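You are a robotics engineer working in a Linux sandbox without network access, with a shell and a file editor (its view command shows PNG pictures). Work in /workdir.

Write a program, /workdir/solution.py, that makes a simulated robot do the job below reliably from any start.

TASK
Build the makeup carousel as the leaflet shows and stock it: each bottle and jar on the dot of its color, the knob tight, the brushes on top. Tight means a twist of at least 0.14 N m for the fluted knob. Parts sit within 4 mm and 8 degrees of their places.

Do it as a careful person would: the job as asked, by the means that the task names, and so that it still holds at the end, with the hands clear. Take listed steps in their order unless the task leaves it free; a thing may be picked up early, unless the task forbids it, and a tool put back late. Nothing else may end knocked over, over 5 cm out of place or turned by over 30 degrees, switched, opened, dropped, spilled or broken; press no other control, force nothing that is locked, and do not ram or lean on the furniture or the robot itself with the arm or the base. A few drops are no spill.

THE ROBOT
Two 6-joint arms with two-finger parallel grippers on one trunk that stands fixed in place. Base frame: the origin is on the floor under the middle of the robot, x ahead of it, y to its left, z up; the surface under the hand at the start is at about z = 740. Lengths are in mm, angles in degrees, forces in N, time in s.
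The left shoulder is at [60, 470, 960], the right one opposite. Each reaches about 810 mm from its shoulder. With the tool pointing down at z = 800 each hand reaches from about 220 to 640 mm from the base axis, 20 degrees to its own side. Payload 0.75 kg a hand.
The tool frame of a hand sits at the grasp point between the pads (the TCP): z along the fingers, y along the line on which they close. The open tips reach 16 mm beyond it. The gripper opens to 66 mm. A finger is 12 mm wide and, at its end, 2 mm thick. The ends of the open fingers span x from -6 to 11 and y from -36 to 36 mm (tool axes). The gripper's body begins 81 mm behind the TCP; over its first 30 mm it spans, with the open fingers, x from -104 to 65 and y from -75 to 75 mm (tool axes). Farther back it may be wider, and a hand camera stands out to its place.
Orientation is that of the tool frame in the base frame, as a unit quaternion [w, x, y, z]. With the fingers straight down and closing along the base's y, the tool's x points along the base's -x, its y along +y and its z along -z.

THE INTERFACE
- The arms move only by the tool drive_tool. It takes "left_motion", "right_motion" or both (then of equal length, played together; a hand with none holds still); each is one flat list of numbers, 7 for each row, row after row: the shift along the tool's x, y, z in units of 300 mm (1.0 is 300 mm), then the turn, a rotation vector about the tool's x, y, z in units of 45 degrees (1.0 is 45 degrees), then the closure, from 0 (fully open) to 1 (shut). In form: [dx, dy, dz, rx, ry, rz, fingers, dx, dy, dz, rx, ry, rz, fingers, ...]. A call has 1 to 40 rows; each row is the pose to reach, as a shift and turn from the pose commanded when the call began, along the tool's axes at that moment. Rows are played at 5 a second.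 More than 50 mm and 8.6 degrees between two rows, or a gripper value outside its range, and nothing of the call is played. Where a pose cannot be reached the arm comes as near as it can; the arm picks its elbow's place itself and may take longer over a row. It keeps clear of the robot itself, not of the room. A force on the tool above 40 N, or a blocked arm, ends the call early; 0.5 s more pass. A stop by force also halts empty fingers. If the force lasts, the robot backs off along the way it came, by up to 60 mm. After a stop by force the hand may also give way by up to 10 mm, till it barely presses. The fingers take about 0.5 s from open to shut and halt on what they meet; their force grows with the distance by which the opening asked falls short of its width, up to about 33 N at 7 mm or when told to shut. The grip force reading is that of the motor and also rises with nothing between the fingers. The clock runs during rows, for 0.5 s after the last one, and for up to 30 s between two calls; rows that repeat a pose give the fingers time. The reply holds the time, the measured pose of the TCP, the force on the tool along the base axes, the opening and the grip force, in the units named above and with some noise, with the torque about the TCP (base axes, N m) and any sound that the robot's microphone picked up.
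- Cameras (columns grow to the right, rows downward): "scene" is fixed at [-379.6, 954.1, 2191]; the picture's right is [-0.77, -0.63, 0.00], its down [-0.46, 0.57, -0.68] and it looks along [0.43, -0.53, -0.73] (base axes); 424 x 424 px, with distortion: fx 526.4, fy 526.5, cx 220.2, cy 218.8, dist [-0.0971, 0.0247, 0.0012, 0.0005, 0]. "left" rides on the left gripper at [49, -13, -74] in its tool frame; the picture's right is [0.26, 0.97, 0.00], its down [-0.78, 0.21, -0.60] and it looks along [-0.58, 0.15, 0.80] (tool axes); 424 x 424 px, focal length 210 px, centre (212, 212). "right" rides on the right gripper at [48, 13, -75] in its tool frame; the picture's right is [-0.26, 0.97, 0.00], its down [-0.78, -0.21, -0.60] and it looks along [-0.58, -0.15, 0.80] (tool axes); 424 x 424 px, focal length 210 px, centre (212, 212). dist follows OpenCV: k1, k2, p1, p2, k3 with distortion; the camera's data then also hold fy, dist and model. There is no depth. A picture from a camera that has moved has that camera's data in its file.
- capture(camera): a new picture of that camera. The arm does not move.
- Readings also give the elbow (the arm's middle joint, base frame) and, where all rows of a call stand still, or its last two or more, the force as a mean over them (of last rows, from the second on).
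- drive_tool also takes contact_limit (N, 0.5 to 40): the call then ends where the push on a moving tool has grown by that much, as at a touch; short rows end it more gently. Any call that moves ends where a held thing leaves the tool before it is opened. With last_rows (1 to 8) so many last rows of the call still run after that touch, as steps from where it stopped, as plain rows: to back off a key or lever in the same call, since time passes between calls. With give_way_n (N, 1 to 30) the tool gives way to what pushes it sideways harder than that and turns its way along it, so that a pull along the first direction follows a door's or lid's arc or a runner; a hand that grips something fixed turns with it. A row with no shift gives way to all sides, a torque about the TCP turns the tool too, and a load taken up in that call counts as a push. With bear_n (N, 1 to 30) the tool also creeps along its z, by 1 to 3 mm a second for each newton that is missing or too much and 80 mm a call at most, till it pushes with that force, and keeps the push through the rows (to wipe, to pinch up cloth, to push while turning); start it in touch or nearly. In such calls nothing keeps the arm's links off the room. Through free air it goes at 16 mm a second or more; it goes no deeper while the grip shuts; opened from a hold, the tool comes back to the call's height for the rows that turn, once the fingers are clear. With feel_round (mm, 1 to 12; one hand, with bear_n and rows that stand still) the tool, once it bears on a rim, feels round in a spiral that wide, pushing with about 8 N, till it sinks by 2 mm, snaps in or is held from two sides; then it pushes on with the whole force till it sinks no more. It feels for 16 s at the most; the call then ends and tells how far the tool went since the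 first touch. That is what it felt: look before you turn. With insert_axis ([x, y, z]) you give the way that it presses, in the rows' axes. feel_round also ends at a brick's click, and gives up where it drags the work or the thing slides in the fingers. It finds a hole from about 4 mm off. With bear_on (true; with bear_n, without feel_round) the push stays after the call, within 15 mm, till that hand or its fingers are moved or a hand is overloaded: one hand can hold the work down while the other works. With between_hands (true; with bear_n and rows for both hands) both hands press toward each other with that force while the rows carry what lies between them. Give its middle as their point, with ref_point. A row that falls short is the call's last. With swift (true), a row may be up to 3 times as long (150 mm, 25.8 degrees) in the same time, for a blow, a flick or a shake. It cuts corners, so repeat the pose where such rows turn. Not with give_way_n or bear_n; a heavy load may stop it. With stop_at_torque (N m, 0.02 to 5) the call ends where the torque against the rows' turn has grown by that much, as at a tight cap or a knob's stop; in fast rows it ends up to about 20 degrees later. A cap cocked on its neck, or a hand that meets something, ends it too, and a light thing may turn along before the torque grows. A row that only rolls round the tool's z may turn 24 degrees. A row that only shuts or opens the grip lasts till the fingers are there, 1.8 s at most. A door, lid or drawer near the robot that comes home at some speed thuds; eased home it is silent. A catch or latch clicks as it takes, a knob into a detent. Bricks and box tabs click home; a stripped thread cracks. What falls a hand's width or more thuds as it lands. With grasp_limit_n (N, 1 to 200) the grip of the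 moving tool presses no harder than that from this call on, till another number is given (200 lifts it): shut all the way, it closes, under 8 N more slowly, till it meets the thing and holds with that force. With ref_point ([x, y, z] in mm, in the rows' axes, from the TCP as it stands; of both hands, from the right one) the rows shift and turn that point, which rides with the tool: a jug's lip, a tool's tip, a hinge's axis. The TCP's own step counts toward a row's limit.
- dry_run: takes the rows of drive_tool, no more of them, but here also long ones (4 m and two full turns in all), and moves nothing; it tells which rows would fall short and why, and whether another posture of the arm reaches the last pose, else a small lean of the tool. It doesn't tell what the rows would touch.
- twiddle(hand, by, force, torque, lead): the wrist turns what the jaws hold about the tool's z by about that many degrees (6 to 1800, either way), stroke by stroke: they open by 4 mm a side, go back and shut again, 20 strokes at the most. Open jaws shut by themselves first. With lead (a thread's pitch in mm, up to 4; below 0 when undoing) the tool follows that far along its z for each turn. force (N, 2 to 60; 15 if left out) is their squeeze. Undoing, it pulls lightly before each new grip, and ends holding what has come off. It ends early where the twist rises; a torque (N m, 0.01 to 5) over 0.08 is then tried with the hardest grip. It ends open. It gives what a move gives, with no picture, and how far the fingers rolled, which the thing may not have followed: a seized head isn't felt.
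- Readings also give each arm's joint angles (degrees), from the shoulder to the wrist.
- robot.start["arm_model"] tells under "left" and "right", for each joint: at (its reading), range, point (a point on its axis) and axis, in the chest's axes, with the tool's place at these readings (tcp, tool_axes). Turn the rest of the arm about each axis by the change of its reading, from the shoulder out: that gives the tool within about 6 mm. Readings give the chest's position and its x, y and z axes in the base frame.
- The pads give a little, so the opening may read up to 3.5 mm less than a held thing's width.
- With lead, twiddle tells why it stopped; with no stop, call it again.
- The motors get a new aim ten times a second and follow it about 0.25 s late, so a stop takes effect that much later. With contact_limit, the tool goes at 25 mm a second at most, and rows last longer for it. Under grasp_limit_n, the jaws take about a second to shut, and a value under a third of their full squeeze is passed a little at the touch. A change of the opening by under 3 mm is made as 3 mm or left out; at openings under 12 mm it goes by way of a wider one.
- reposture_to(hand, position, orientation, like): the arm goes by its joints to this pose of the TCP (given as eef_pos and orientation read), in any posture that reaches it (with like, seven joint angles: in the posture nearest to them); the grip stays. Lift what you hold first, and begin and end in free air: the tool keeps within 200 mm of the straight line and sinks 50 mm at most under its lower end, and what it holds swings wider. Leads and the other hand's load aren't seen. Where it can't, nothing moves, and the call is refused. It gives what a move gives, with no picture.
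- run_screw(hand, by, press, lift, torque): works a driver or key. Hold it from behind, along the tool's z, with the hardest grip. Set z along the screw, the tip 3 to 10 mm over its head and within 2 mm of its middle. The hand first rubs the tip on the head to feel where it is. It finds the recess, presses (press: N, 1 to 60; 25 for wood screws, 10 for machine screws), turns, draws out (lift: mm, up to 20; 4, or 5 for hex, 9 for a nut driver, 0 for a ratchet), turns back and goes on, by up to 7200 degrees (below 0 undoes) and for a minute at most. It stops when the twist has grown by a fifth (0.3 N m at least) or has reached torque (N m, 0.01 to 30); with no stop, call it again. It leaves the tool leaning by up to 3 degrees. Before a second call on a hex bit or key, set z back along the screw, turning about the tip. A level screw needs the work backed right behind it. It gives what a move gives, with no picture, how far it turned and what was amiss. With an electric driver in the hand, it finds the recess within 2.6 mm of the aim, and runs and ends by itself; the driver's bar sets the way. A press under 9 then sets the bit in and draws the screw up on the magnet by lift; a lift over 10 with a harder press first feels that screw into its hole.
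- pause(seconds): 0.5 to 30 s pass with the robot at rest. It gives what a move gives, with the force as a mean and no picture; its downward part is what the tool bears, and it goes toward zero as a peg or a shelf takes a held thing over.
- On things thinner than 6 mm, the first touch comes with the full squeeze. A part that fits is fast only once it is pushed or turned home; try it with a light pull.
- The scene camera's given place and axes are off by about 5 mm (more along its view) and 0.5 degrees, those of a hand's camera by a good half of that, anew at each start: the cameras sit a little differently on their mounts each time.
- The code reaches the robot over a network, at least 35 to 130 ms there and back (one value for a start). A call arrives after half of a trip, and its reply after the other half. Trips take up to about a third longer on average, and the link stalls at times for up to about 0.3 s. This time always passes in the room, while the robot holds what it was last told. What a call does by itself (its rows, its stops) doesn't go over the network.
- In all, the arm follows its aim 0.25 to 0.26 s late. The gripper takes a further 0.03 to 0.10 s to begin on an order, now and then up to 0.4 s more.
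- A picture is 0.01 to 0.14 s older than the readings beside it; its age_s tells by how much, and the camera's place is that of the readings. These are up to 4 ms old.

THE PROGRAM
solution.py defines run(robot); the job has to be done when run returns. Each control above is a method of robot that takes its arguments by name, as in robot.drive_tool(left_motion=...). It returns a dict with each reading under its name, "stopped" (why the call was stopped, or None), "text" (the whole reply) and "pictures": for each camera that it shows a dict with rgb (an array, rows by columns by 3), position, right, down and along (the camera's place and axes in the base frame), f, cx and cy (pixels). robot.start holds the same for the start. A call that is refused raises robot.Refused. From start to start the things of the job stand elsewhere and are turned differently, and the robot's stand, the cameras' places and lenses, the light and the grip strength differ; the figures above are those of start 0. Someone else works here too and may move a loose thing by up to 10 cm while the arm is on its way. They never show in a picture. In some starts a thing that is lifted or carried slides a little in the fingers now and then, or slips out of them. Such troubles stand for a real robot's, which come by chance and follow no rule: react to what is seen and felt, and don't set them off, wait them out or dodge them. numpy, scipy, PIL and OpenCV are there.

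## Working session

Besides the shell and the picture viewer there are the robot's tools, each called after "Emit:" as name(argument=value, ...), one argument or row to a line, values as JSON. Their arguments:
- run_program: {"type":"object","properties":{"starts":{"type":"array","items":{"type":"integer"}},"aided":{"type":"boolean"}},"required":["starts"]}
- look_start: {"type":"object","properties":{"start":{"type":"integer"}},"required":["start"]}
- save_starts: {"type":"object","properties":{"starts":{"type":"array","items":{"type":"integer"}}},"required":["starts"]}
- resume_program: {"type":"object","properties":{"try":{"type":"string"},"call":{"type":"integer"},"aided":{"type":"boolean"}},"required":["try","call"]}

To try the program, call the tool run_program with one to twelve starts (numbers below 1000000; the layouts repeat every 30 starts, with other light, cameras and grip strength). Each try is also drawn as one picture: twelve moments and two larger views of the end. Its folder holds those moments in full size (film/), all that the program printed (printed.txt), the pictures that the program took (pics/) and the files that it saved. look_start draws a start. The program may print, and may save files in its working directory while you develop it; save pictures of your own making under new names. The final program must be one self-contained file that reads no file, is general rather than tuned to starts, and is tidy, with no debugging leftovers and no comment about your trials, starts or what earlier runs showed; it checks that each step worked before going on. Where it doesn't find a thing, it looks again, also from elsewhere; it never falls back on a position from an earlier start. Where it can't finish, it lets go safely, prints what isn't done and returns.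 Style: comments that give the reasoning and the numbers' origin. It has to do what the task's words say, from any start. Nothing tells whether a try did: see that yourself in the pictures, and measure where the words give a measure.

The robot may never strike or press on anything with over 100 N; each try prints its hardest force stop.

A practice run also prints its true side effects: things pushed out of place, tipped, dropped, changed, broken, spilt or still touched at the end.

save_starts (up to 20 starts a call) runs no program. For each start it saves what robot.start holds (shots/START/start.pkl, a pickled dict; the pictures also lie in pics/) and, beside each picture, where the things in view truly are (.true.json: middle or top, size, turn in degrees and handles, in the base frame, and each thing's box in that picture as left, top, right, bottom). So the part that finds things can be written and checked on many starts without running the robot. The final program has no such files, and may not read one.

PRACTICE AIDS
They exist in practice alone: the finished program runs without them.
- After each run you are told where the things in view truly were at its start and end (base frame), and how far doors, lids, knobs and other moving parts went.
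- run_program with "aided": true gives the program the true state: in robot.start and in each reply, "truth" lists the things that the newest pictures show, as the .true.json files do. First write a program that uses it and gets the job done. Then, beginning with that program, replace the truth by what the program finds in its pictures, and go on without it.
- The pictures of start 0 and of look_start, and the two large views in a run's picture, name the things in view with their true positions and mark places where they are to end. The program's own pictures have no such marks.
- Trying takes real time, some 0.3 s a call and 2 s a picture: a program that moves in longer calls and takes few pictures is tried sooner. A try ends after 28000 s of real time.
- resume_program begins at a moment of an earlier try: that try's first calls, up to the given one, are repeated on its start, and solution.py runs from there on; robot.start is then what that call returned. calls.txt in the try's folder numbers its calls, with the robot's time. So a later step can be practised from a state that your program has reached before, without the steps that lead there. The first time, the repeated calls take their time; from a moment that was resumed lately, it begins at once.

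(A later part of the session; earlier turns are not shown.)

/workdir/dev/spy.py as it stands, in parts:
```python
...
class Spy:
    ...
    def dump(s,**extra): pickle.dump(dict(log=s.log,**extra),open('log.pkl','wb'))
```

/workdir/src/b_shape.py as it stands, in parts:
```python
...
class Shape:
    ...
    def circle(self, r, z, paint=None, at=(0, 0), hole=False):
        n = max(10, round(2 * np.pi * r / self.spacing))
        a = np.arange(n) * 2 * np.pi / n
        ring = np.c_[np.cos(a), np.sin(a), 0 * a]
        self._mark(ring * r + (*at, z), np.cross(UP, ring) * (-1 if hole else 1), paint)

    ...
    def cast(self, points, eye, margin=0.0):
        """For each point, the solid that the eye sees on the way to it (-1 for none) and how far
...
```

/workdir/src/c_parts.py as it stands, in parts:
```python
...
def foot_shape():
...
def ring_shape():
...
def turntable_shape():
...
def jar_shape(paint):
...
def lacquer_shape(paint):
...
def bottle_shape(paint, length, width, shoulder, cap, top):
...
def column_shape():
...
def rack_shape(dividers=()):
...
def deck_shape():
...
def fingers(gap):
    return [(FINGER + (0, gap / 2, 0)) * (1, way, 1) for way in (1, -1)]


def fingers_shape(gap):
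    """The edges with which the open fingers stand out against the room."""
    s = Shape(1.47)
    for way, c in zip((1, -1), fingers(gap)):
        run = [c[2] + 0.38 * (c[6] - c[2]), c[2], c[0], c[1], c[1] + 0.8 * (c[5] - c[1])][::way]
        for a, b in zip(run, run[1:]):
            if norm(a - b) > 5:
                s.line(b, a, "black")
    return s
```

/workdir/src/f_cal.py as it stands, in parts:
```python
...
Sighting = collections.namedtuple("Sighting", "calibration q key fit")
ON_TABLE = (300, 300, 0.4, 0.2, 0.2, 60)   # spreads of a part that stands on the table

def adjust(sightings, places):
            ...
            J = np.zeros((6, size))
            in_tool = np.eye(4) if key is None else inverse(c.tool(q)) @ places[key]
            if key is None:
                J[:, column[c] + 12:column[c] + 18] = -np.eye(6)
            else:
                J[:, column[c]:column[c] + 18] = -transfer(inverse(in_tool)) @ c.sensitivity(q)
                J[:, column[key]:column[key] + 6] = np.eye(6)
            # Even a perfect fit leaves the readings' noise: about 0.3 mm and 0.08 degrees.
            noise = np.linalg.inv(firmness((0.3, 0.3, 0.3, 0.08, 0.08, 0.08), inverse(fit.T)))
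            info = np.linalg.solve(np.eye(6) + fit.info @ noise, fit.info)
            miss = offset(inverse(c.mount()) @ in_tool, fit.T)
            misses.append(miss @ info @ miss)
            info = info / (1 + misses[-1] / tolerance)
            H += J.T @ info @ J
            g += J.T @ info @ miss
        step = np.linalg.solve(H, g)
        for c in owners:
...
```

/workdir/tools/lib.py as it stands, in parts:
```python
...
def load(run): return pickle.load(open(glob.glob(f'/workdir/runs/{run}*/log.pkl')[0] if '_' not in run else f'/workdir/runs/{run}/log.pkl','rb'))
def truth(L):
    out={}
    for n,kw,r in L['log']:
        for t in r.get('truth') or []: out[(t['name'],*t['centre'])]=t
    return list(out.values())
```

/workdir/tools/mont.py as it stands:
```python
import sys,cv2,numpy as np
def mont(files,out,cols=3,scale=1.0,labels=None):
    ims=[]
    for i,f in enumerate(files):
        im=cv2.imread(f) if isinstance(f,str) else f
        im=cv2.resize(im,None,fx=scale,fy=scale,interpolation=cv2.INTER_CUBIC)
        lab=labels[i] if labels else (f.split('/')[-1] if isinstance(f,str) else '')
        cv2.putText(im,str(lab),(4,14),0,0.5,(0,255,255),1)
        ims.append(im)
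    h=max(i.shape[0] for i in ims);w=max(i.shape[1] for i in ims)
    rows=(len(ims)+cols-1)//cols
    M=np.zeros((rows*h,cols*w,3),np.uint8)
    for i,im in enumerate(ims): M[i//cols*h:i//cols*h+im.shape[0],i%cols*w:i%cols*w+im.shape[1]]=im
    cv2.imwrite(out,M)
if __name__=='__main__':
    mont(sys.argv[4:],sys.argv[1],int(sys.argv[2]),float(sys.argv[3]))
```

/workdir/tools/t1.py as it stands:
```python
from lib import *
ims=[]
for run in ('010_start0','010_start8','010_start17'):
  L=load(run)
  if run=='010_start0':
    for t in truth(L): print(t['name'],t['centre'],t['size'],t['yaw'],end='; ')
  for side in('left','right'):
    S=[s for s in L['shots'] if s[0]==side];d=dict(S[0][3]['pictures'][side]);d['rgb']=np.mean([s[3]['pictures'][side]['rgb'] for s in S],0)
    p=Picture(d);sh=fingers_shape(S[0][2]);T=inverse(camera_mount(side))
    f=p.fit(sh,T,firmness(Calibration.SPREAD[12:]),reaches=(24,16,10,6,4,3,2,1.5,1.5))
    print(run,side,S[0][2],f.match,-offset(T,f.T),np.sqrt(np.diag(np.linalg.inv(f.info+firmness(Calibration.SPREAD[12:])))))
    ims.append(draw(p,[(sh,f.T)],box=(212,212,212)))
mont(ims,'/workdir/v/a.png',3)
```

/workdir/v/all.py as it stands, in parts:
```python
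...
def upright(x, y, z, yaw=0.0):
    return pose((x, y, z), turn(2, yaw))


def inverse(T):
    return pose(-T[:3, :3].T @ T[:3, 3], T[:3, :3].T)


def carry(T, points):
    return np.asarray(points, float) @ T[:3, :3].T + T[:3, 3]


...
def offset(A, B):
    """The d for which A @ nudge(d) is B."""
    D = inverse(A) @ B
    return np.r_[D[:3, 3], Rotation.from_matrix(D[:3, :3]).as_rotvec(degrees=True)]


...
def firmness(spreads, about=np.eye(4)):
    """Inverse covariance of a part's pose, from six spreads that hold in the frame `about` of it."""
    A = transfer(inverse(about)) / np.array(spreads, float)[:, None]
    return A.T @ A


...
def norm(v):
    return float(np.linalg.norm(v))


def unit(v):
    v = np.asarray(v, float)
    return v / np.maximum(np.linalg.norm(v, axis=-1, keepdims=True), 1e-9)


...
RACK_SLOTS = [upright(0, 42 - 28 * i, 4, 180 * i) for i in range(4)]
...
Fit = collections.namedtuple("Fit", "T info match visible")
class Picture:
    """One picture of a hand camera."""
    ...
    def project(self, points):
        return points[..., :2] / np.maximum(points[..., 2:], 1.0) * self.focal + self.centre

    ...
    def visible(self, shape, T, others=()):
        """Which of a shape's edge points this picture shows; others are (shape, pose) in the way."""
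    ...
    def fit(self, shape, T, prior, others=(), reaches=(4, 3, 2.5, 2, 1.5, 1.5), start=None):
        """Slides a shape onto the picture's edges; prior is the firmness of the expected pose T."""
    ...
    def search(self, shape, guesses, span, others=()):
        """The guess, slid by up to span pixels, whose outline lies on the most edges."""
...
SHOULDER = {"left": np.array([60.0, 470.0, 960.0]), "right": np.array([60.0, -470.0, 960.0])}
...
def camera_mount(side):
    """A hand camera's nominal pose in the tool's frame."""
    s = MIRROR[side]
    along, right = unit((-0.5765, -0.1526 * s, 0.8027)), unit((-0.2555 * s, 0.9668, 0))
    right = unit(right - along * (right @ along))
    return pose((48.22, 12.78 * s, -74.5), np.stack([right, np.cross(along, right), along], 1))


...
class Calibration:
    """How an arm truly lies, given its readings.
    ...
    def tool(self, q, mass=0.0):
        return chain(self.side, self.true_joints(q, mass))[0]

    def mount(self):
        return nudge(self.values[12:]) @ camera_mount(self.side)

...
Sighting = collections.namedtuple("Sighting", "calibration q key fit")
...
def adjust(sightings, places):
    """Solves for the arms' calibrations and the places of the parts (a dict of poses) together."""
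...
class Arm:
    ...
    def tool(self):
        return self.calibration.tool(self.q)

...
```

View /workdir/v/a.png

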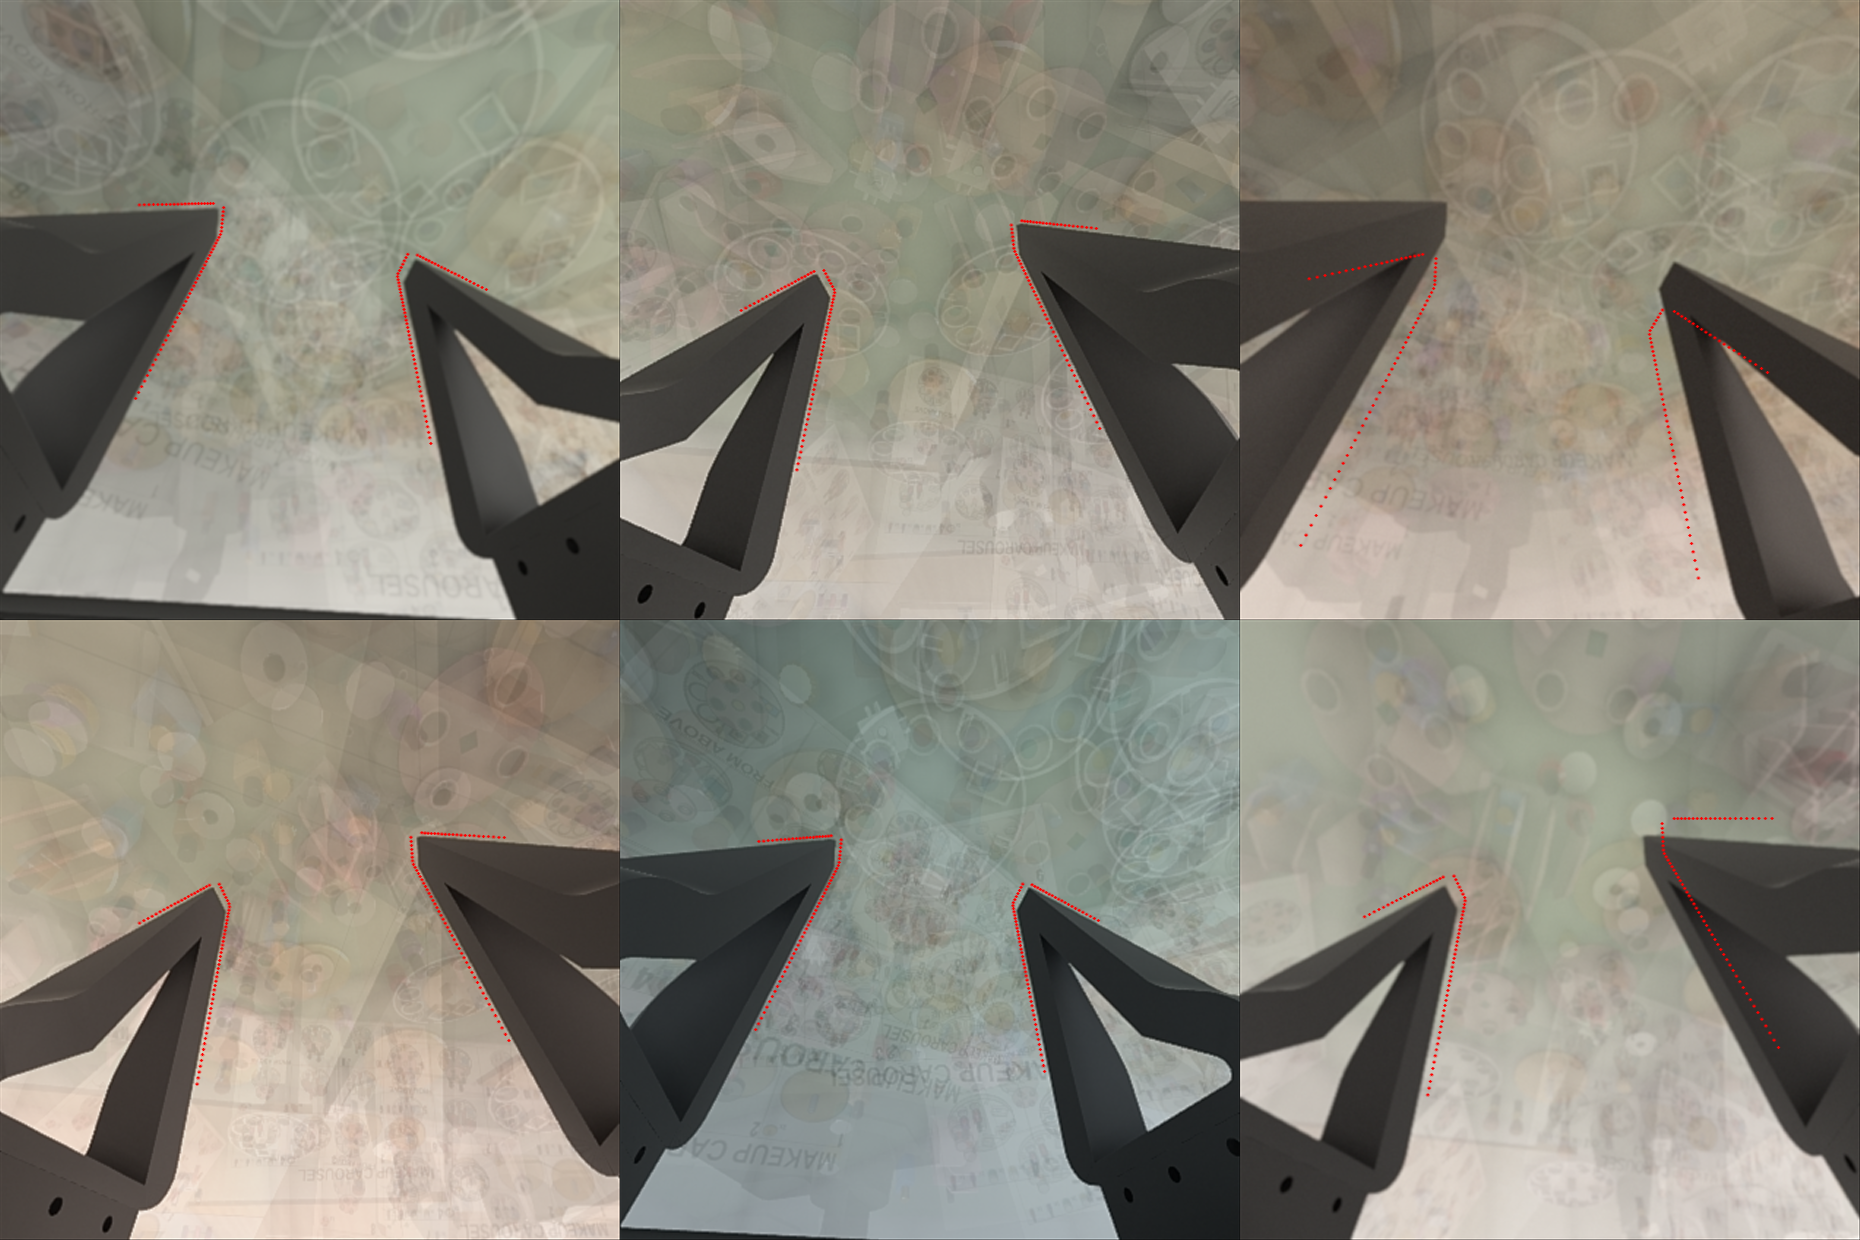

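```bash
cd /workdir; sed -i 's/s.line(b, a, "black")/s.line(a, b, "black")/' src/c_parts.py; cd tools; sed -i "s/for run in ('010_start0','010_start8','010_start17')/for run in ('010_start0','010_start8','010_start17','010_start1','010_start2','010_start3')/; s/if run=='010_start0':/if 0:/; s/mont(ims,/mont(ims[:6],/" t1.py; python3 t1.py
```

```text
010_start0 left 65.9 1.0 [-2.62 -1.69 -3.82 -0.11  0.04  0.09] [0.06 0.06 0.21 0.13 0.17 0.11]
010_start0 right 65.9 1.0 [ 0.33  4.14  0.6   0.05 -0.04 -0.09] [0.07 0.06 0.19 0.13 0.17 0.12]
010_start8 left 66.1 1.0 [-8.54 -1.02  8.54  0.05  0.31 -0.16] [0.05 0.05 0.16 0.11 0.14 0.09]
010_start8 right 66.1 1.0 [-0.35 -2.02 -0.03  0.18  0.04 -0.03] [0.06 0.06 0.18 0.13 0.17 0.11]
010_start17 left 66.1 1.0 [ 1.45 -1.   -4.42 -0.15  0.17  0.21] [0.07 0.06 0.2  0.14 0.18 0.12]
010_start17 right 66.1 1.0 [-0.85  1.48 -1.95  0.09  0.18  0.02] [0.07 0.06 0.21 0.13 0.17 0.11]
010_start1 left 65.9 1.0 [-6.26  0.09  3.3   0.01  0.15  0.02] [0.05 0.06 0.17 0.12 0.15 0.1 ]
010_start1 right 65.9 1.0 [-3.05  2.97  2.46 -0.1   0.07 -0.1 ] [0.06 0.06 0.18 0.13 0.16 0.11]
010_start2 left 66.0 1.0 [ 1.07  2.21 -6.08 -0.05  0.06 -0.03] [0.07 0.07 0.21 0.14 0.18 0.12]
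010_start2 right 66.0 1.0 [-0.73  2.06  0.46 -0.11  0.07  0.15] [0.07 0.06 0.2  0.13 0.17 0.11]
010_start3 left 66.1 1.0 [ 0.06 -2.8  -4.59 -0.06 -0.04  0.03] [0.07 0.06 0.2  0.13 0.17 0.11]
010_start3 right 66.1 1.0 [ 1.36 -1.23 -5.09  0.15 -0.1   0.09] [0.07 0.06 0.2  0.13 0.18 0.12]
```

View /workdir/v/a.png

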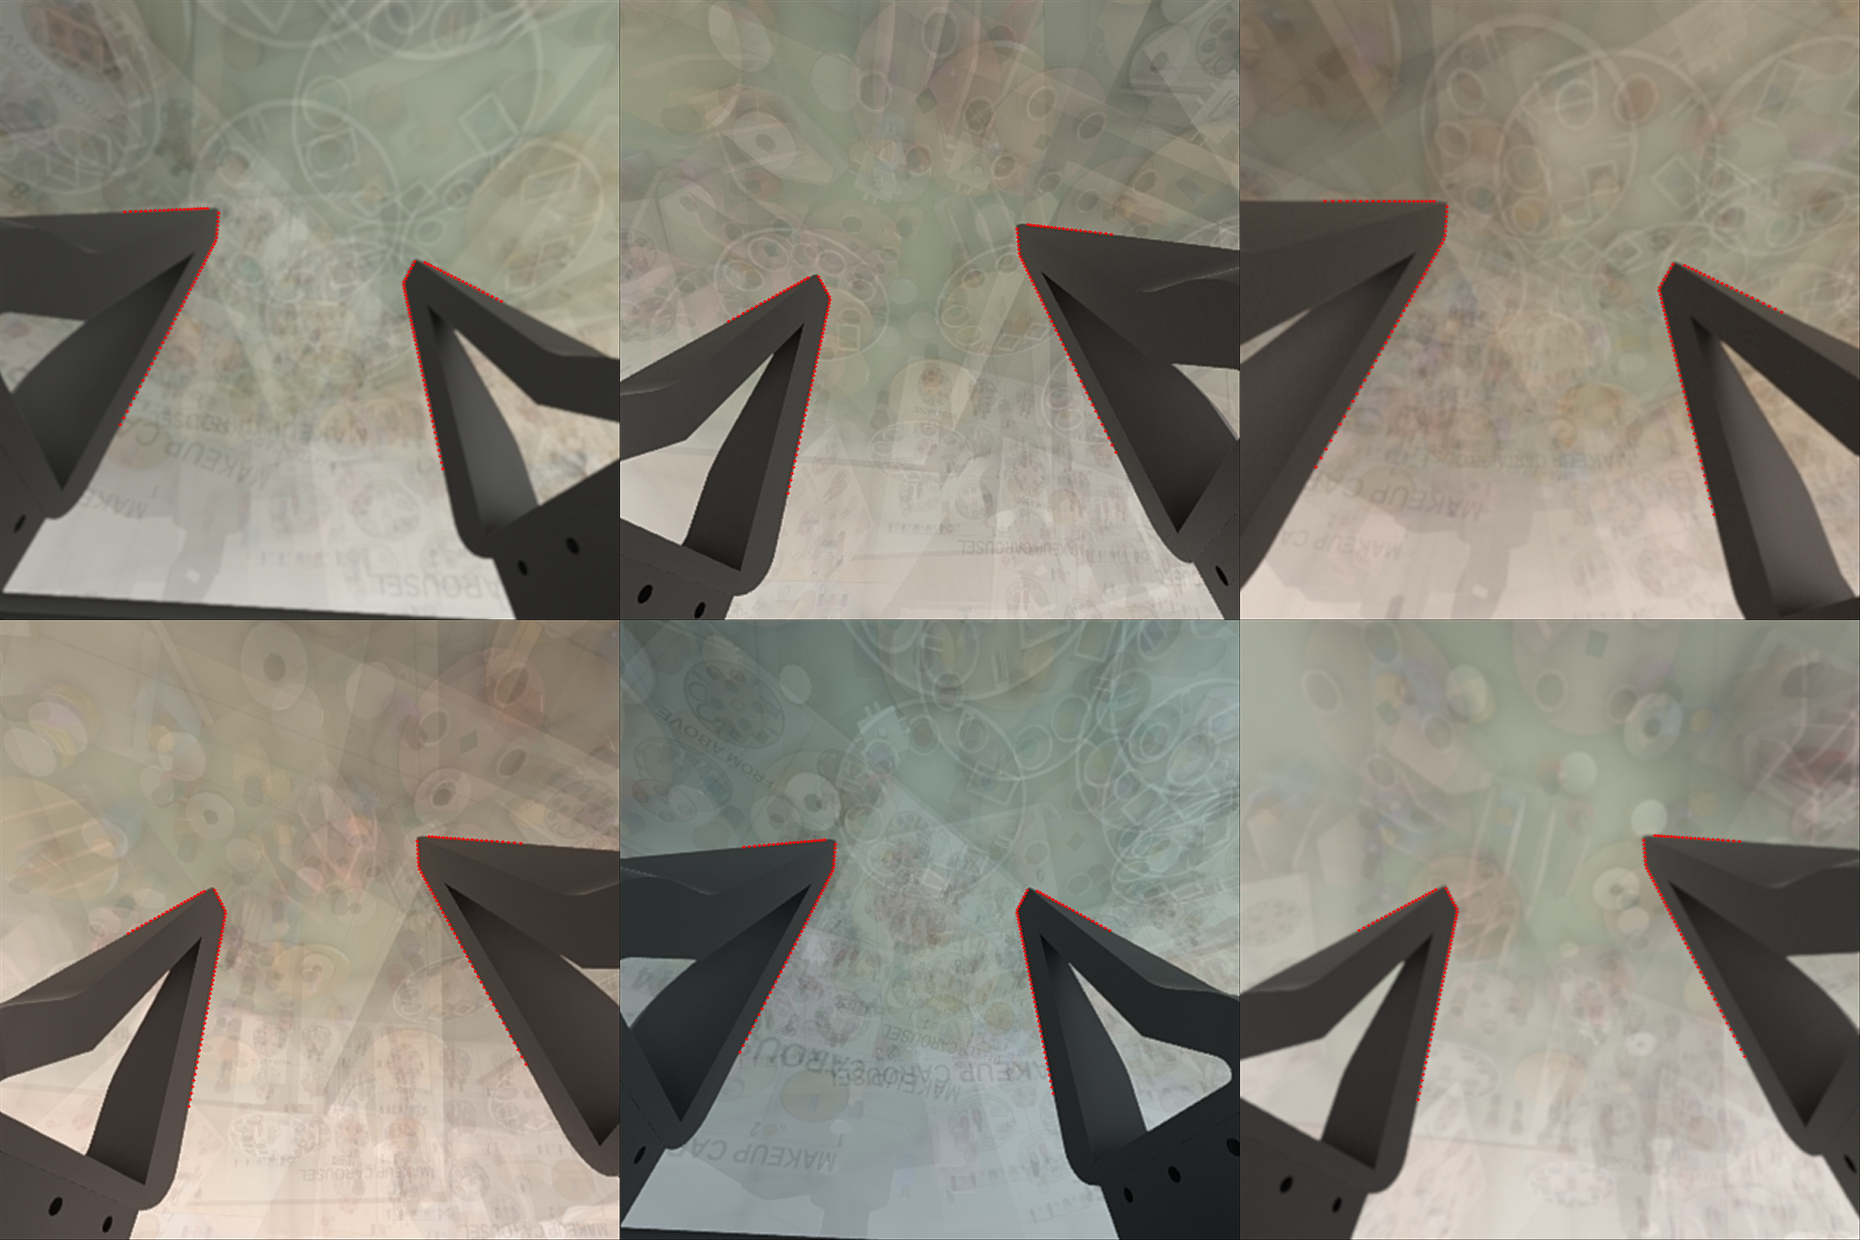

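```bash
cd /workdir/tools; cat > t2.py <<'E'
from lib import *
SH={'carousel foot':foot_shape(),'glide ring':ring_shape(),'big turntable':turntable_shape(),'top deck':deck_shape(),'grooved column':column_shape(),'nail lacquer':lacquer_shape('red'),'balm jar':jar_shape('yellow'),
 'foundation bottle':bottle_shape('tan',27.6,27.6,59.4,'black',83),'perfume bottle':bottle_shape('blue',46,24,55,'gold',79),'rack':rack_shape(RACK_SLOTS)}
out={}
for n in (0,1,2,3,8,17):
    L=load(f'010_start{n}');tr=truth(L);W={};cnt=collections.Counter()
    dv=[t for t in tr if t['name']=='divider']
    for t in tr:
        if t['name'] in SH: W[t['name'],cnt[t['name']]]=upright(*t['centre'][:2],740,t['yaw']);cnt[t['name']]+=1
    W['rack',0]=upright(*np.mean([t['centre'][:2] for t in dv],0),740,dv[0]['yaw'])
    cal={s:Calibration(s) for s in SHOULDER};P=[];S0=[]
    for side in cal:
        S=[s for s in L['shots'] if s[0]==side];d=dict(S[0][3]['pictures'][side]);d['rgb']=np.mean([s[3]['pictures'][side]['rgb'] for s in S],0)
        f=Picture(d).fit(fingers_shape(S[0][2]),inverse(camera_mount(side)),firmness(Calibration.SPREAD[12:]),reaches=(24,16,10,6,4,3,2,1.5,1.5))
        S0.append(Sighting(cal[side],S[0][1],None,f))
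    adjust(S0,{})
    for side,q,gap,r in L['shots']:
        p=Picture(r['pictures'][side]);p.q=q;p.c=cal[side];m=np.zeros((424,424),'u1');m[385:]=1
        for c in fingers(gap): cv2.fillConvexPoly(m,cv2.convexHull(p.project(carry(inverse(p.c.mount()),c)).astype('i4')),1)
        p.open=cv2.dilate(m,np.ones((5,5)))==0;P.append(p)
    places=dict(W)
    for rnd in range(3):
        S=list(S0)
        for p in P:
            back=inverse(p.c.tool(p.q)@p.c.mount())
            for k in W:
                sh=SH[k[0]];T=back@places[k]
                if k[0] not in('carousel foot','big turntable','top deck','rack','glide ring','grooved column','perfume bottle')[:3 if rnd==0 else 9] or norm(T[:3,3])>600: continue
                if p.visible(sh,T)[1].mean()<.25: continue
                f=p.fit(sh,p.search(sh,[T@upright(0,0,0,y) for y in(-4,0,4)],24 if rnd==0 else 4),firmness((10,10,10,4,4,4)))
                if f.match>.6: S.append(Sighting(p.c,p.q,k,f))
        m=adjust(S,places)
    print(n,len(S),np.median(m).round(1),(m>30).sum(),{k[0][-5:]:(places[k][:3,3]-W[k][:3,3]).round(1).tolist() for k in W if any(s.key==k for s in S)})
    for c in cal.values(): print('   ',c.values)
    for p in P: p.cam=p.c.tool(p.q)@p.c.mount()
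    out[n]=([(p.rgb.astype('u1'),p.open,p.cam,p.focal,p.centre) for p in P],{k:(places[k] if any(s.key==k for s in S) else W[k]) for k in W})
pickle.dump(out,open('/workdir/v/reg.pkl','wb'))
E
time python3 t2.py
```

```text
0 51 8.7 9 {' foot': [5.4, 3.0, 0.9], ' ring': [5.9, 2.0, -0.5], 'table': [3.3, 2.3, -2.0], 'ottle': [5.3, 1.6, 0.1], 'olumn': [5.1, 2.3, -0.5], ' deck': [5.1, 2.7, 0.7], 'rack': [6.1, 1.7, 1.1]}
    [ 1.05 -0.28  0.29 -1.91 -0.62 -2.81  0.    0.02 -0.03  0.03 -0.02  0.   -2.68 -1.71 -3.82 -0.07 -0.13  0.08]
    [-1.07 -0.06 -0.27  3.28 -1.33  1.74  0.   -0.01  0.01  0.05 -0.15  0.    0.91  3.87  0.54 -0.   -0.27 -0.08]
1 56 6.4 9 {' foot': [-2.4, 7.0, 0.4], ' ring': [-2.3, 9.6, -0.3], 'table': [-9.9, 7.9, -1.9], 'ottle': [3.4, 4.9, -0.6], 'olumn': [-4.7, 10.0, 0.2], ' deck': [1.4, 11.0, 0.8], 'rack': [5.9, 7.9, 0.8]}
    [ 0.77 -0.2   0.67  1.43  2.31 -2.34  0.    0.01 -0.09 -0.08 -0.3   0.   -6.03  0.17  3.21  0.07  0.07  0.03]
    [ 0.49  0.02 -0.59  1.58 -1.78 -3.8   0.   -0.    0.02  0.17 -0.04  0.   -3.07  3.05  2.39 -0.15 -0.02 -0.13]
2 50 6.0 8 {' foot': [5.2, 3.2, 1.4], ' ring': [4.5, 1.9, -0.2], 'table': [2.6, 3.7, -1.4], 'ottle': [9.0, 3.4, -0.3], 'olumn': [4.5, 3.5, 0.4], ' deck': [6.5, 4.0, -0.1], 'rack': [8.9, 2.5, -0.4]}
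    [-0.12 -0.1   0.16  1.45 -0.75  2.01  0.   -0.01 -0.02  0.07 -0.04  0.    1.    2.19 -6.04  0.02  0.02  0.02]
    [ 1.54  0.3   0.01 -3.26 -2.69 -2.13  0.    0.01 -0.1   0.02 -0.04 -0.   -0.56  2.11  0.4  -0.13 -0.09  0.1 ]
3 48 4.1 2 {' foot': [-3.3, 1.9, 1.2], ' ring': [-3.5, 0.7, -0.4], 'table': [-4.3, 2.2, -1.2], 'ottle': [-0.5, 0.4, -0.9], 'olumn': [-4.8, 2.8, 0.6], ' deck': [-2.0, 1.9, -0.3], 'rack': [-1.1, 1.3, 0.1]}
    [-0.24  0.21  0.02  1.52  1.96 -3.46  0.   -0.01 -0.1  -0.07 -0.22 -0.    0.06 -2.74 -4.48  0.01 -0.05  0.03]
    [ 1.05  0.19  0.09 -2.38  0.51 -1.66  0.    0.01 -0.11 -0.22 -0.23  0.    1.17 -1.08 -5.17  0.15 -0.2   0.06]
8 46 5.7 3 {' foot': [5.3, 2.9, -0.0], ' ring': [5.5, 1.9, -0.8], 'table': [1.1, 3.1, -0.7], 'ottle': [5.2, 2.3, -0.2], 'olumn': [3.4, 1.3, 0.4], ' deck': [4.7, 2.9, 0.7], 'rack': [5.8, 2.7, 0.8]}
    [ 1.38  0.04 -0.17 -2.8   0.47  4.7   0.   -0.   -0.02  0.13  0.12 -0.   -8.61 -1.14  8.53  0.07  0.23 -0.1 ]
    [-0.11  0.21 -0.45  0.95 -1.12  2.32  0.   -0.03  0.04  0.24  0.07 -0.   -0.22 -2.03 -0.    0.12 -0.15 -0.03]
17 50 5.2 10 {' foot': [-4.2, 2.4, 0.6], ' ring': [-4.3, 1.5, 0.0], 'table': [-5.2, 3.5, -2.2], 'ottle': [-1.8, 1.6, -0.7], 'olumn': [-4.7, 2.8, 0.8], ' deck': [-3.9, 2.3, 0.3], 'rack': [-2.8, 2.0, 0.1]}
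    [-0.67  0.09  0.17  2.68  1.55  1.36  0.    0.01 -0.07 -0.2  -0.02  0.    1.4  -0.97 -4.4  -0.07  0.07  0.22]
    [ 0.4   0.17 -0.31 -0.59  0.81 -0.42  0.    0.   -0.02 -0.2   0.    0.   -0.93  1.51 -2.06  0.02  0.21 -0.01]
real	0m28.314s
user	0m27.891s
sys	0m0.624s
```

```bash
cd /workdir/tools; sed -i 's/^    out\[n\]=.*/    out[n]=([(p.rgb.astype("u1"),p.open,p.cam,p.focal,p.centre) for p in P],{k:(places[k] if any(s.key==k for s in S) else W[k]) for k in W});SS[n]=([(s.calibration.side,s.q,s.key,tuple(s.fit)) for s in S],W)/; s/^out={}/out={};SS={}/' t2.py; echo "pickle.dump(SS,open('/workdir/v/sight.pkl','wb'))" >> t2.py; python3 t2.py >/dev/null; cat > t3.py <<'E'
from lib import *
import lib
SS=pickle.load(open('/workdir/v/sight.pkl','rb'));R=collections.defaultdict(list)
src=open('/workdir/src/f_cal.py').read()
exec(src.replace('ON_TABLE = (300, 300, 0.4, 0.2, 0.2, 60)','ON_TABLE = (.3, .3, 0.2, 0.05, 0.05, .5)').replace('(0.3, 0.3, 0.3, 0.08, 0.08, 0.08), inverse(fit.T)))','(0.3, 0.3, 0.3, 0.08, 0.08, 0.08), inverse(fit.T)))+rng(fit)*(key is not None)'))
def rng(f):
    v=np.r_[inverse(f.T)[:3,3]*.02,0,0,0];return np.outer(v,v)+np.diag([0,0,0,1,1,0.])
for n,(S,W) in SS.items():
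    cal={s:Calibration(s) for s in SHOULDER};S=[Sighting(cal[s],q,k,Fit(*f)) for s,q,k,f in S];pl=dict(W)
    m=adjust(S,pl);m=adjust(S,pl);print(n,np.median(m).round(1),(m>30).sum())
    for c in cal.values(): print('   ',c.values)
    for s in S:
        if s.key is None: continue
        T=inverse(s.calibration.tool(s.q)@s.calibration.mount())@pl[s.key];d=norm(T[:3,3])
        R[s.key[0]].append((d,100*(norm(s.fit.T[:3,3])/d-1),norm(unit(T[:3,3])-unit(s.fit.T[:3,3]))*210,norm(offset(T,s.fit.T)[3:5])))
for k,v in R.items():
    v=np.array(v);print(k,len(v),'range',np.median(v[:,0]).round(),'err% med',np.median(v[:,1]).round(2),'mad',np.median(abs(v[:,1]-np.median(v[:,1]))).round(2),'px',np.median(v[:,2]).round(2),'tilt',np.median(v[:,3]).round(2))
E
python3 t3.py
```

```text
0 4.3 3
    [ 0.74 -0.13 -0.21 -2.07 -0.36 -2.81  0.    0.02  0.05 -0.05  0.23  0.   -2.73 -1.64 -3.89 -0.05 -0.16  0.09]
    [-1.05 -0.81  0.6   3.45 -1.78  1.69  0.    0.01  0.12  0.45  0.08 -0.    0.31  3.96  0.83  0.17 -0.21 -0.01]
1 9.9 11
    [ 0.04  0.78 -0.15  1.69  2.38 -2.22  0.   -0.01 -0.2  -0.55 -0.36  0.   -6.36  0.01  3.13  0.09  0.14  0.04]
    [ 0.04 -0.85  0.39  1.67 -2.02 -3.49  0.    0.01  0.12  0.61  0.01 -0.   -2.94  3.08  2.5  -0.1  -0.11 -0.11]
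2 2.7 7
    [-0.66  0.04 -0.1   1.42 -0.66  1.94  0.   -0.01  0.04  0.1   0.11  0.    0.96  2.13 -6.17  0.01  0.    0.02]
    [ 1.49 -0.35 -0.   -3.03 -2.81 -2.08  0.    0.01  0.21  0.26  0.27  0.   -0.83  1.87  0.42 -0.04 -0.16  0.12]
3 2.6 1
    [-0.15  0.83 -0.52  1.61  2.17 -3.37  0.   -0.02 -0.17 -0.38 -0.09  0.   -0.14 -2.76 -4.63  0.03 -0.02  0.04]
    [ 0.79  0.24  0.17 -2.39  0.3  -1.65  0.   -0.   -0.09 -0.25 -0.24  0.    1.26 -1.15 -4.97  0.18 -0.28  0.07]
8 2.7 2
    [ 0.93  0.1  -0.32 -2.79  0.65  4.72  0.    0.01 -0.03  0.11  0.11 -0.   -8.43 -0.86  8.47  0.07  0.21 -0.1 ]
    [-0.1  -0.23 -0.1   1.14 -1.22  2.32  0.   -0.01  0.15  0.21  0.15 -0.   -0.52 -2.05  0.1   0.21 -0.17  0.  ]
17 3.0 6
    [-0.58  0.68 -0.43  2.8   1.43  1.57  0.   -0.   -0.06 -0.28 -0.08  0.    1.26 -0.98 -4.48 -0.13  0.08  0.19]
    [ 0.05  0.31 -0.31 -0.66  0.76 -0.41  0.   -0.02 -0.02 -0.29 -0.01  0.   -0.88  1.49 -1.97 -0.    0.19 -0.02]
big turntable 45 range 459.0 err% med 0.32 mad 0.26 px 0.42 tilt 0.32
carousel foot 58 range 446.0 err% med 0.21 mad 0.47 px 0.43 tilt 0.55
glide ring 43 range 423.0 err% med 1.08 mad 0.56 px 0.45 tilt 2.13
grooved column 28 range 432.0 err% med 0.04 mad 0.95 px 0.69 tilt 0.56
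perfume bottle 34 range 444.0 err% med 1.82 mad 0.57 px 0.41 tilt 1.17
top deck 46 range 489.0 err% med 0.44 mad 0.41 px 0.42 tilt 0.54
rack 35 range 440.0 err% med 0.26 mad 0.35 px 0.55 tilt 0.41
```

```bash
cd /workdir/tools; cat > t4.py <<'E'
from lib import *
SH={'carousel foot':foot_shape(),'glide ring':ring_shape(),'big turntable':turntable_shape(),'top deck':deck_shape(),'grooved column':column_shape(),'nail lacquer':lacquer_shape('red'),'balm jar':jar_shape('yellow'),
 'foundation bottle':bottle_shape('tan',27.6,27.6,59.4,'black',83),'perfume bottle':bottle_shape('blue',46,24,55,'gold',79),'rack':rack_shape(RACK_SLOTS)}
D=pickle.load(open('/workdir/v/reg.pkl','rb'));C=collections.defaultdict(list);rs=np.random.RandomState(0)
for n,(P,W) in D.items():
    for rgb,op,cam,f,c in P:
        rgb=cv2.GaussianBlur(rgb.astype('f4'),(0,0),.8);v,u=np.mgrid[:424:2,:424:2];ok=op[v,u]
        ray=np.stack([(u-c[0])/f,(v-c[1])/f,u*0+1],-1)@cam[:3,:3].T;ok&=unit(ray)[...,2]<-.5
        pt=cam[:3,3]+ray*((740.2-cam[2,3])/np.minimum(ray[...,2:],-1e-3));lab=np.full(u.shape,-1);dep=np.zeros(u.shape);names=[]
        for k,T in W.items():
            b=inverse(T);sh=SH[k[0]];w,t=sh.cast(carry(b,pt[ok]),carry(b,cam[:3,3]));l,d=lab[ok],dep[ok]
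            for j in np.unique(w[w>=0]):
                nm=(k[0].split()[-1][:5]+(str(k[1]) if k[0].split()[0] in('nail','balm','foundation') and j<(2 if 'nail' in k[0] else 1) else ''),sh.solids[j][0])
                if nm not in names:names.append(nm)
                s=(w==j)&(t>d);l[s]=names.index(nm);d[s]=t[s]
            lab[ok],dep[ok]=l,d
        lg=np.log(rgb[v,u]+4);F=np.stack([lg[...,0]-lg[...,1],lg[...,2]-lg[...,1],lg.mean(-1)],-1)
        tb=ok&(lab<0)&(pt[...,0]>330)&(pt[...,0]<620)&(abs(pt[...,1])<560)
        if tb.sum()<300: continue
        ref=np.median(F[tb],0);C['table',n%1].append((F[tb]-ref)[rs.randint(tb.sum(),size=100)]);C['ref',n].append(ref[None])
        for j,nm in enumerate(names):
            m=cv2.erode((lab==j).astype('u1'),np.ones((2,2)))>0
            if m.any(): C[nm+((n,) if nm[0][-1] in '01' else ())].append((F[m]-ref)[rs.randint(m.sum(),size=min(60,m.sum()))])
im=np.full((1000,1400,3),255,'u1')
for k,v in sorted(C.items(),key=str):
    v=np.vstack(v);q=np.percentile(v,(10,50,90),0);print(k,len(v),*[f'{q[1,i]:.2f}({q[0,i]:.2f},{q[2,i]:.2f})' for i in range(3)])
    if k[0]=='ref':continue
    for a,b,l in v:
        col=np.exp(np.array([b-.15,0,a-.08]));col=col/col.max()*min(255,190*np.exp(l*.7));cv2.circle(im,(int(600+a*400),int(500-b*400)),1,col.tolist(),-1)
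cv2.imwrite('/workdir/v/a.png',im)
E
python3 t4.py
```

```text
('bottl', 'black') 2306 0.11(0.05,0.30) 0.04(-0.13,0.14) -0.95(-1.32,-0.15)
('bottl', 'blue') 2379 -0.25(-0.31,-0.15) 0.41(0.29,0.46) -0.13(-0.43,0.08)
('bottl', 'gold') 1225 0.22(0.01,0.29) -0.25(-0.35,0.05) -0.08(-0.57,0.08)
('bottl0', 'tan', 0) 336 0.27(0.11,0.31) -0.14(-0.19,-0.05) -0.14(-0.42,0.06)
('bottl0', 'tan', 1) 467 0.28(0.21,0.32) -0.15(-0.19,-0.07) -0.32(-0.73,-0.12)
('bottl0', 'tan', 17) 454 0.25(0.13,0.30) -0.13(-0.17,-0.06) -0.18(-0.43,0.10)
('bottl0', 'tan', 2) 334 0.21(0.01,0.29) -0.12(-0.17,-0.02) -0.04(-0.25,0.16)
('bottl0', 'tan', 3) 360 0.27(0.20,0.30) -0.14(-0.17,-0.10) -0.06(-0.28,0.11)
('bottl0', 'tan', 8) 576 0.27(0.18,0.29) -0.15(-0.19,-0.09) -0.08(-0.51,0.15)
('bottl1', 'tan', 0) 193 0.43(0.04,0.54) -0.24(-0.38,-0.01) -0.66(-0.96,-0.27)
('bottl1', 'tan', 1) 164 0.40(0.10,0.51) -0.15(-0.29,-0.04) -1.07(-1.40,-0.67)
('bottl1', 'tan', 17) 354 0.27(0.02,0.45) -0.12(-0.26,0.03) -0.74(-1.03,-0.12)
('bottl1', 'tan', 2) 441 0.34(0.09,0.50) -0.15(-0.34,0.00) -0.51(-0.93,-0.21)
('bottl1', 'tan', 3) 397 0.36(0.16,0.51) -0.17(-0.33,-0.06) -0.60(-0.89,-0.32)
('bottl1', 'tan', 8) 473 0.39(0.15,0.52) -0.23(-0.36,-0.05) -0.60(-0.95,-0.20)
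('colum', 'steel') 249 0.08(0.06,0.10) 0.13(0.11,0.16) 0.24(-0.03,0.49)
('colum', 'white') 2781 0.08(0.07,0.10) 0.10(0.06,0.12) 0.09(-0.50,0.46)
('deck', 'pink') 4396 0.38(0.34,0.44) 0.16(0.15,0.17) 0.12(-0.32,0.24)
('foot', 'gold') 4473 0.29(0.27,0.30) -0.34(-0.36,-0.31) -0.07(-0.20,0.06)
('foot', 'steel') 1478 0.19(0.09,0.27) -0.08(-0.30,0.12) -0.08(-0.38,0.18)
('jar', 'steel') 2958 0.08(0.05,0.10) 0.13(0.08,0.15) 0.23(-0.04,0.47)
('jar', None) 359 0.02(-0.35,0.09) 0.02(-0.17,0.11) -0.23(-0.42,0.14)
('jar0', 'yellow', 0) 156 -0.45(-0.72,-0.14) 0.04(0.00,0.08) -0.46(-0.89,-0.19)
('jar0', 'yellow', 1) 107 -0.36(-0.65,-0.03) 0.01(-0.02,0.04) -0.87(-1.21,-0.56)
('jar0', 'yellow', 17) 107 -0.40(-0.76,-0.15) 0.04(0.00,0.07) -0.78(-0.98,-0.56)
('jar0', 'yellow', 2) 321 -0.51(-0.77,-0.06) 0.03(-0.00,0.08) -0.48(-0.89,-0.29)
('jar0', 'yellow', 3) 100 -0.40(-0.73,-0.14) 0.04(-0.01,0.07) -0.55(-0.82,-0.26)
('jar0', 'yellow', 8) 214 -0.40(-0.82,-0.10) 0.04(0.00,0.07) -0.53(-0.66,-0.32)
('jar1', 'yellow', 0) 59 0.17(0.09,0.28) -0.37(-0.74,-0.18) -0.41(-0.80,-0.31)
('jar1', 'yellow', 1) 113 0.19(0.09,0.24) -0.43(-0.69,-0.13) -0.42(-0.83,-0.24)
('jar1', 'yellow', 17) 66 0.21(0.09,0.26) -0.50(-0.76,-0.16) -0.74(-0.97,-0.49)
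('jar1', 'yellow', 2) 227 0.20(0.02,0.26) -0.45(-0.81,-0.02) -0.33(-0.46,-0.15)
('jar1', 'yellow', 3) 122 0.21(0.11,0.24) -0.52(-0.68,-0.14) -0.60(-0.91,-0.30)
('jar1', 'yellow', 8) 195 0.22(0.11,0.25) -0.62(-0.79,-0.22) -0.13(-0.53,0.01)
('lacqu', 'black') 2334 0.09(0.02,0.47) 0.09(0.01,0.37) -1.05(-1.42,-0.41)
('lacqu0', 'red', 0) 257 0.80(0.25,1.21) 0.10(0.01,0.22) -0.53(-1.05,-0.22)
('lacqu0', 'red', 1) 388 0.89(0.33,1.36) 0.10(-0.01,0.28) -0.72(-1.12,-0.42)
('lacqu0', 'red', 17) 359 0.92(0.30,1.25) 0.11(0.02,0.25) -0.67(-0.97,-0.40)
('lacqu0', 'red', 2) 373 0.81(0.14,1.27) 0.08(0.00,0.24) -0.52(-0.84,-0.18)
('lacqu0', 'red', 3) 332 0.96(0.53,1.29) 0.16(0.04,0.25) -0.57(-0.93,-0.29)
('lacqu0', 'red', 8) 322 0.83(0.37,1.13) 0.12(0.00,0.21) -0.60(-0.99,-0.30)
('lacqu1', 'red', 0) 175 0.32(0.02,0.45) 0.60(0.09,0.83) -0.35(-0.85,-0.15)
('lacqu1', 'red', 1) 153 0.39(0.08,0.50) 0.75(0.20,0.92) -0.46(-0.71,-0.16)
('lacqu1', 'red', 17) 364 0.32(0.18,0.50) 0.61(0.37,0.84) -0.43(-0.68,-0.21)
('lacqu1', 'red', 2) 272 0.20(0.00,0.44) 0.42(0.01,0.79) -0.39(-0.74,-0.16)
('lacqu1', 'red', 3) 398 0.36(0.19,0.50) 0.68(0.39,0.89) -0.43(-0.77,-0.12)
('lacqu1', 'red', 8) 576 0.38(0.14,0.54) 0.71(0.31,0.96) -0.35(-0.77,-0.05)
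('rack', 'pink') 3009 0.35(0.28,0.44) 0.16(0.13,0.17) -0.12(-0.68,0.29)
('rack', 'rack') 3371 0.16(0.11,0.23) 0.14(0.11,0.15) -0.18(-0.67,0.02)
('ref', 0) 18 -0.06(-0.08,-0.04) -0.17(-0.18,-0.17) 4.84(4.78,4.92)
('ref', 1) 18 0.00(-0.01,0.01) -0.23(-0.23,-0.22) 4.74(4.58,4.88)
('ref', 17) 18 -0.11(-0.17,-0.05) -0.12(-0.15,-0.09) 4.88(4.77,4.98)
('ref', 2) 18 -0.02(-0.04,0.00) -0.21(-0.21,-0.21) 4.92(4.84,4.96)
('ref', 3) 18 -0.05(-0.05,-0.05) -0.22(-0.22,-0.21) 4.88(4.79,5.02)
('ref', 8) 18 0.02(0.00,0.03) -0.20(-0.20,-0.19) 4.89(4.78,4.97)
('ring', 'steel') 3101 0.08(0.06,0.10) 0.13(0.11,0.14) 0.14(-0.12,0.41)
('table', 0) 10800 0.00(-0.01,0.02) 0.00(-0.01,0.01) 0.00(-0.19,0.09)
('turnt', 'white') 3805 0.09(0.07,0.11) 0.11(0.08,0.13) 0.15(-0.36,0.44)
```

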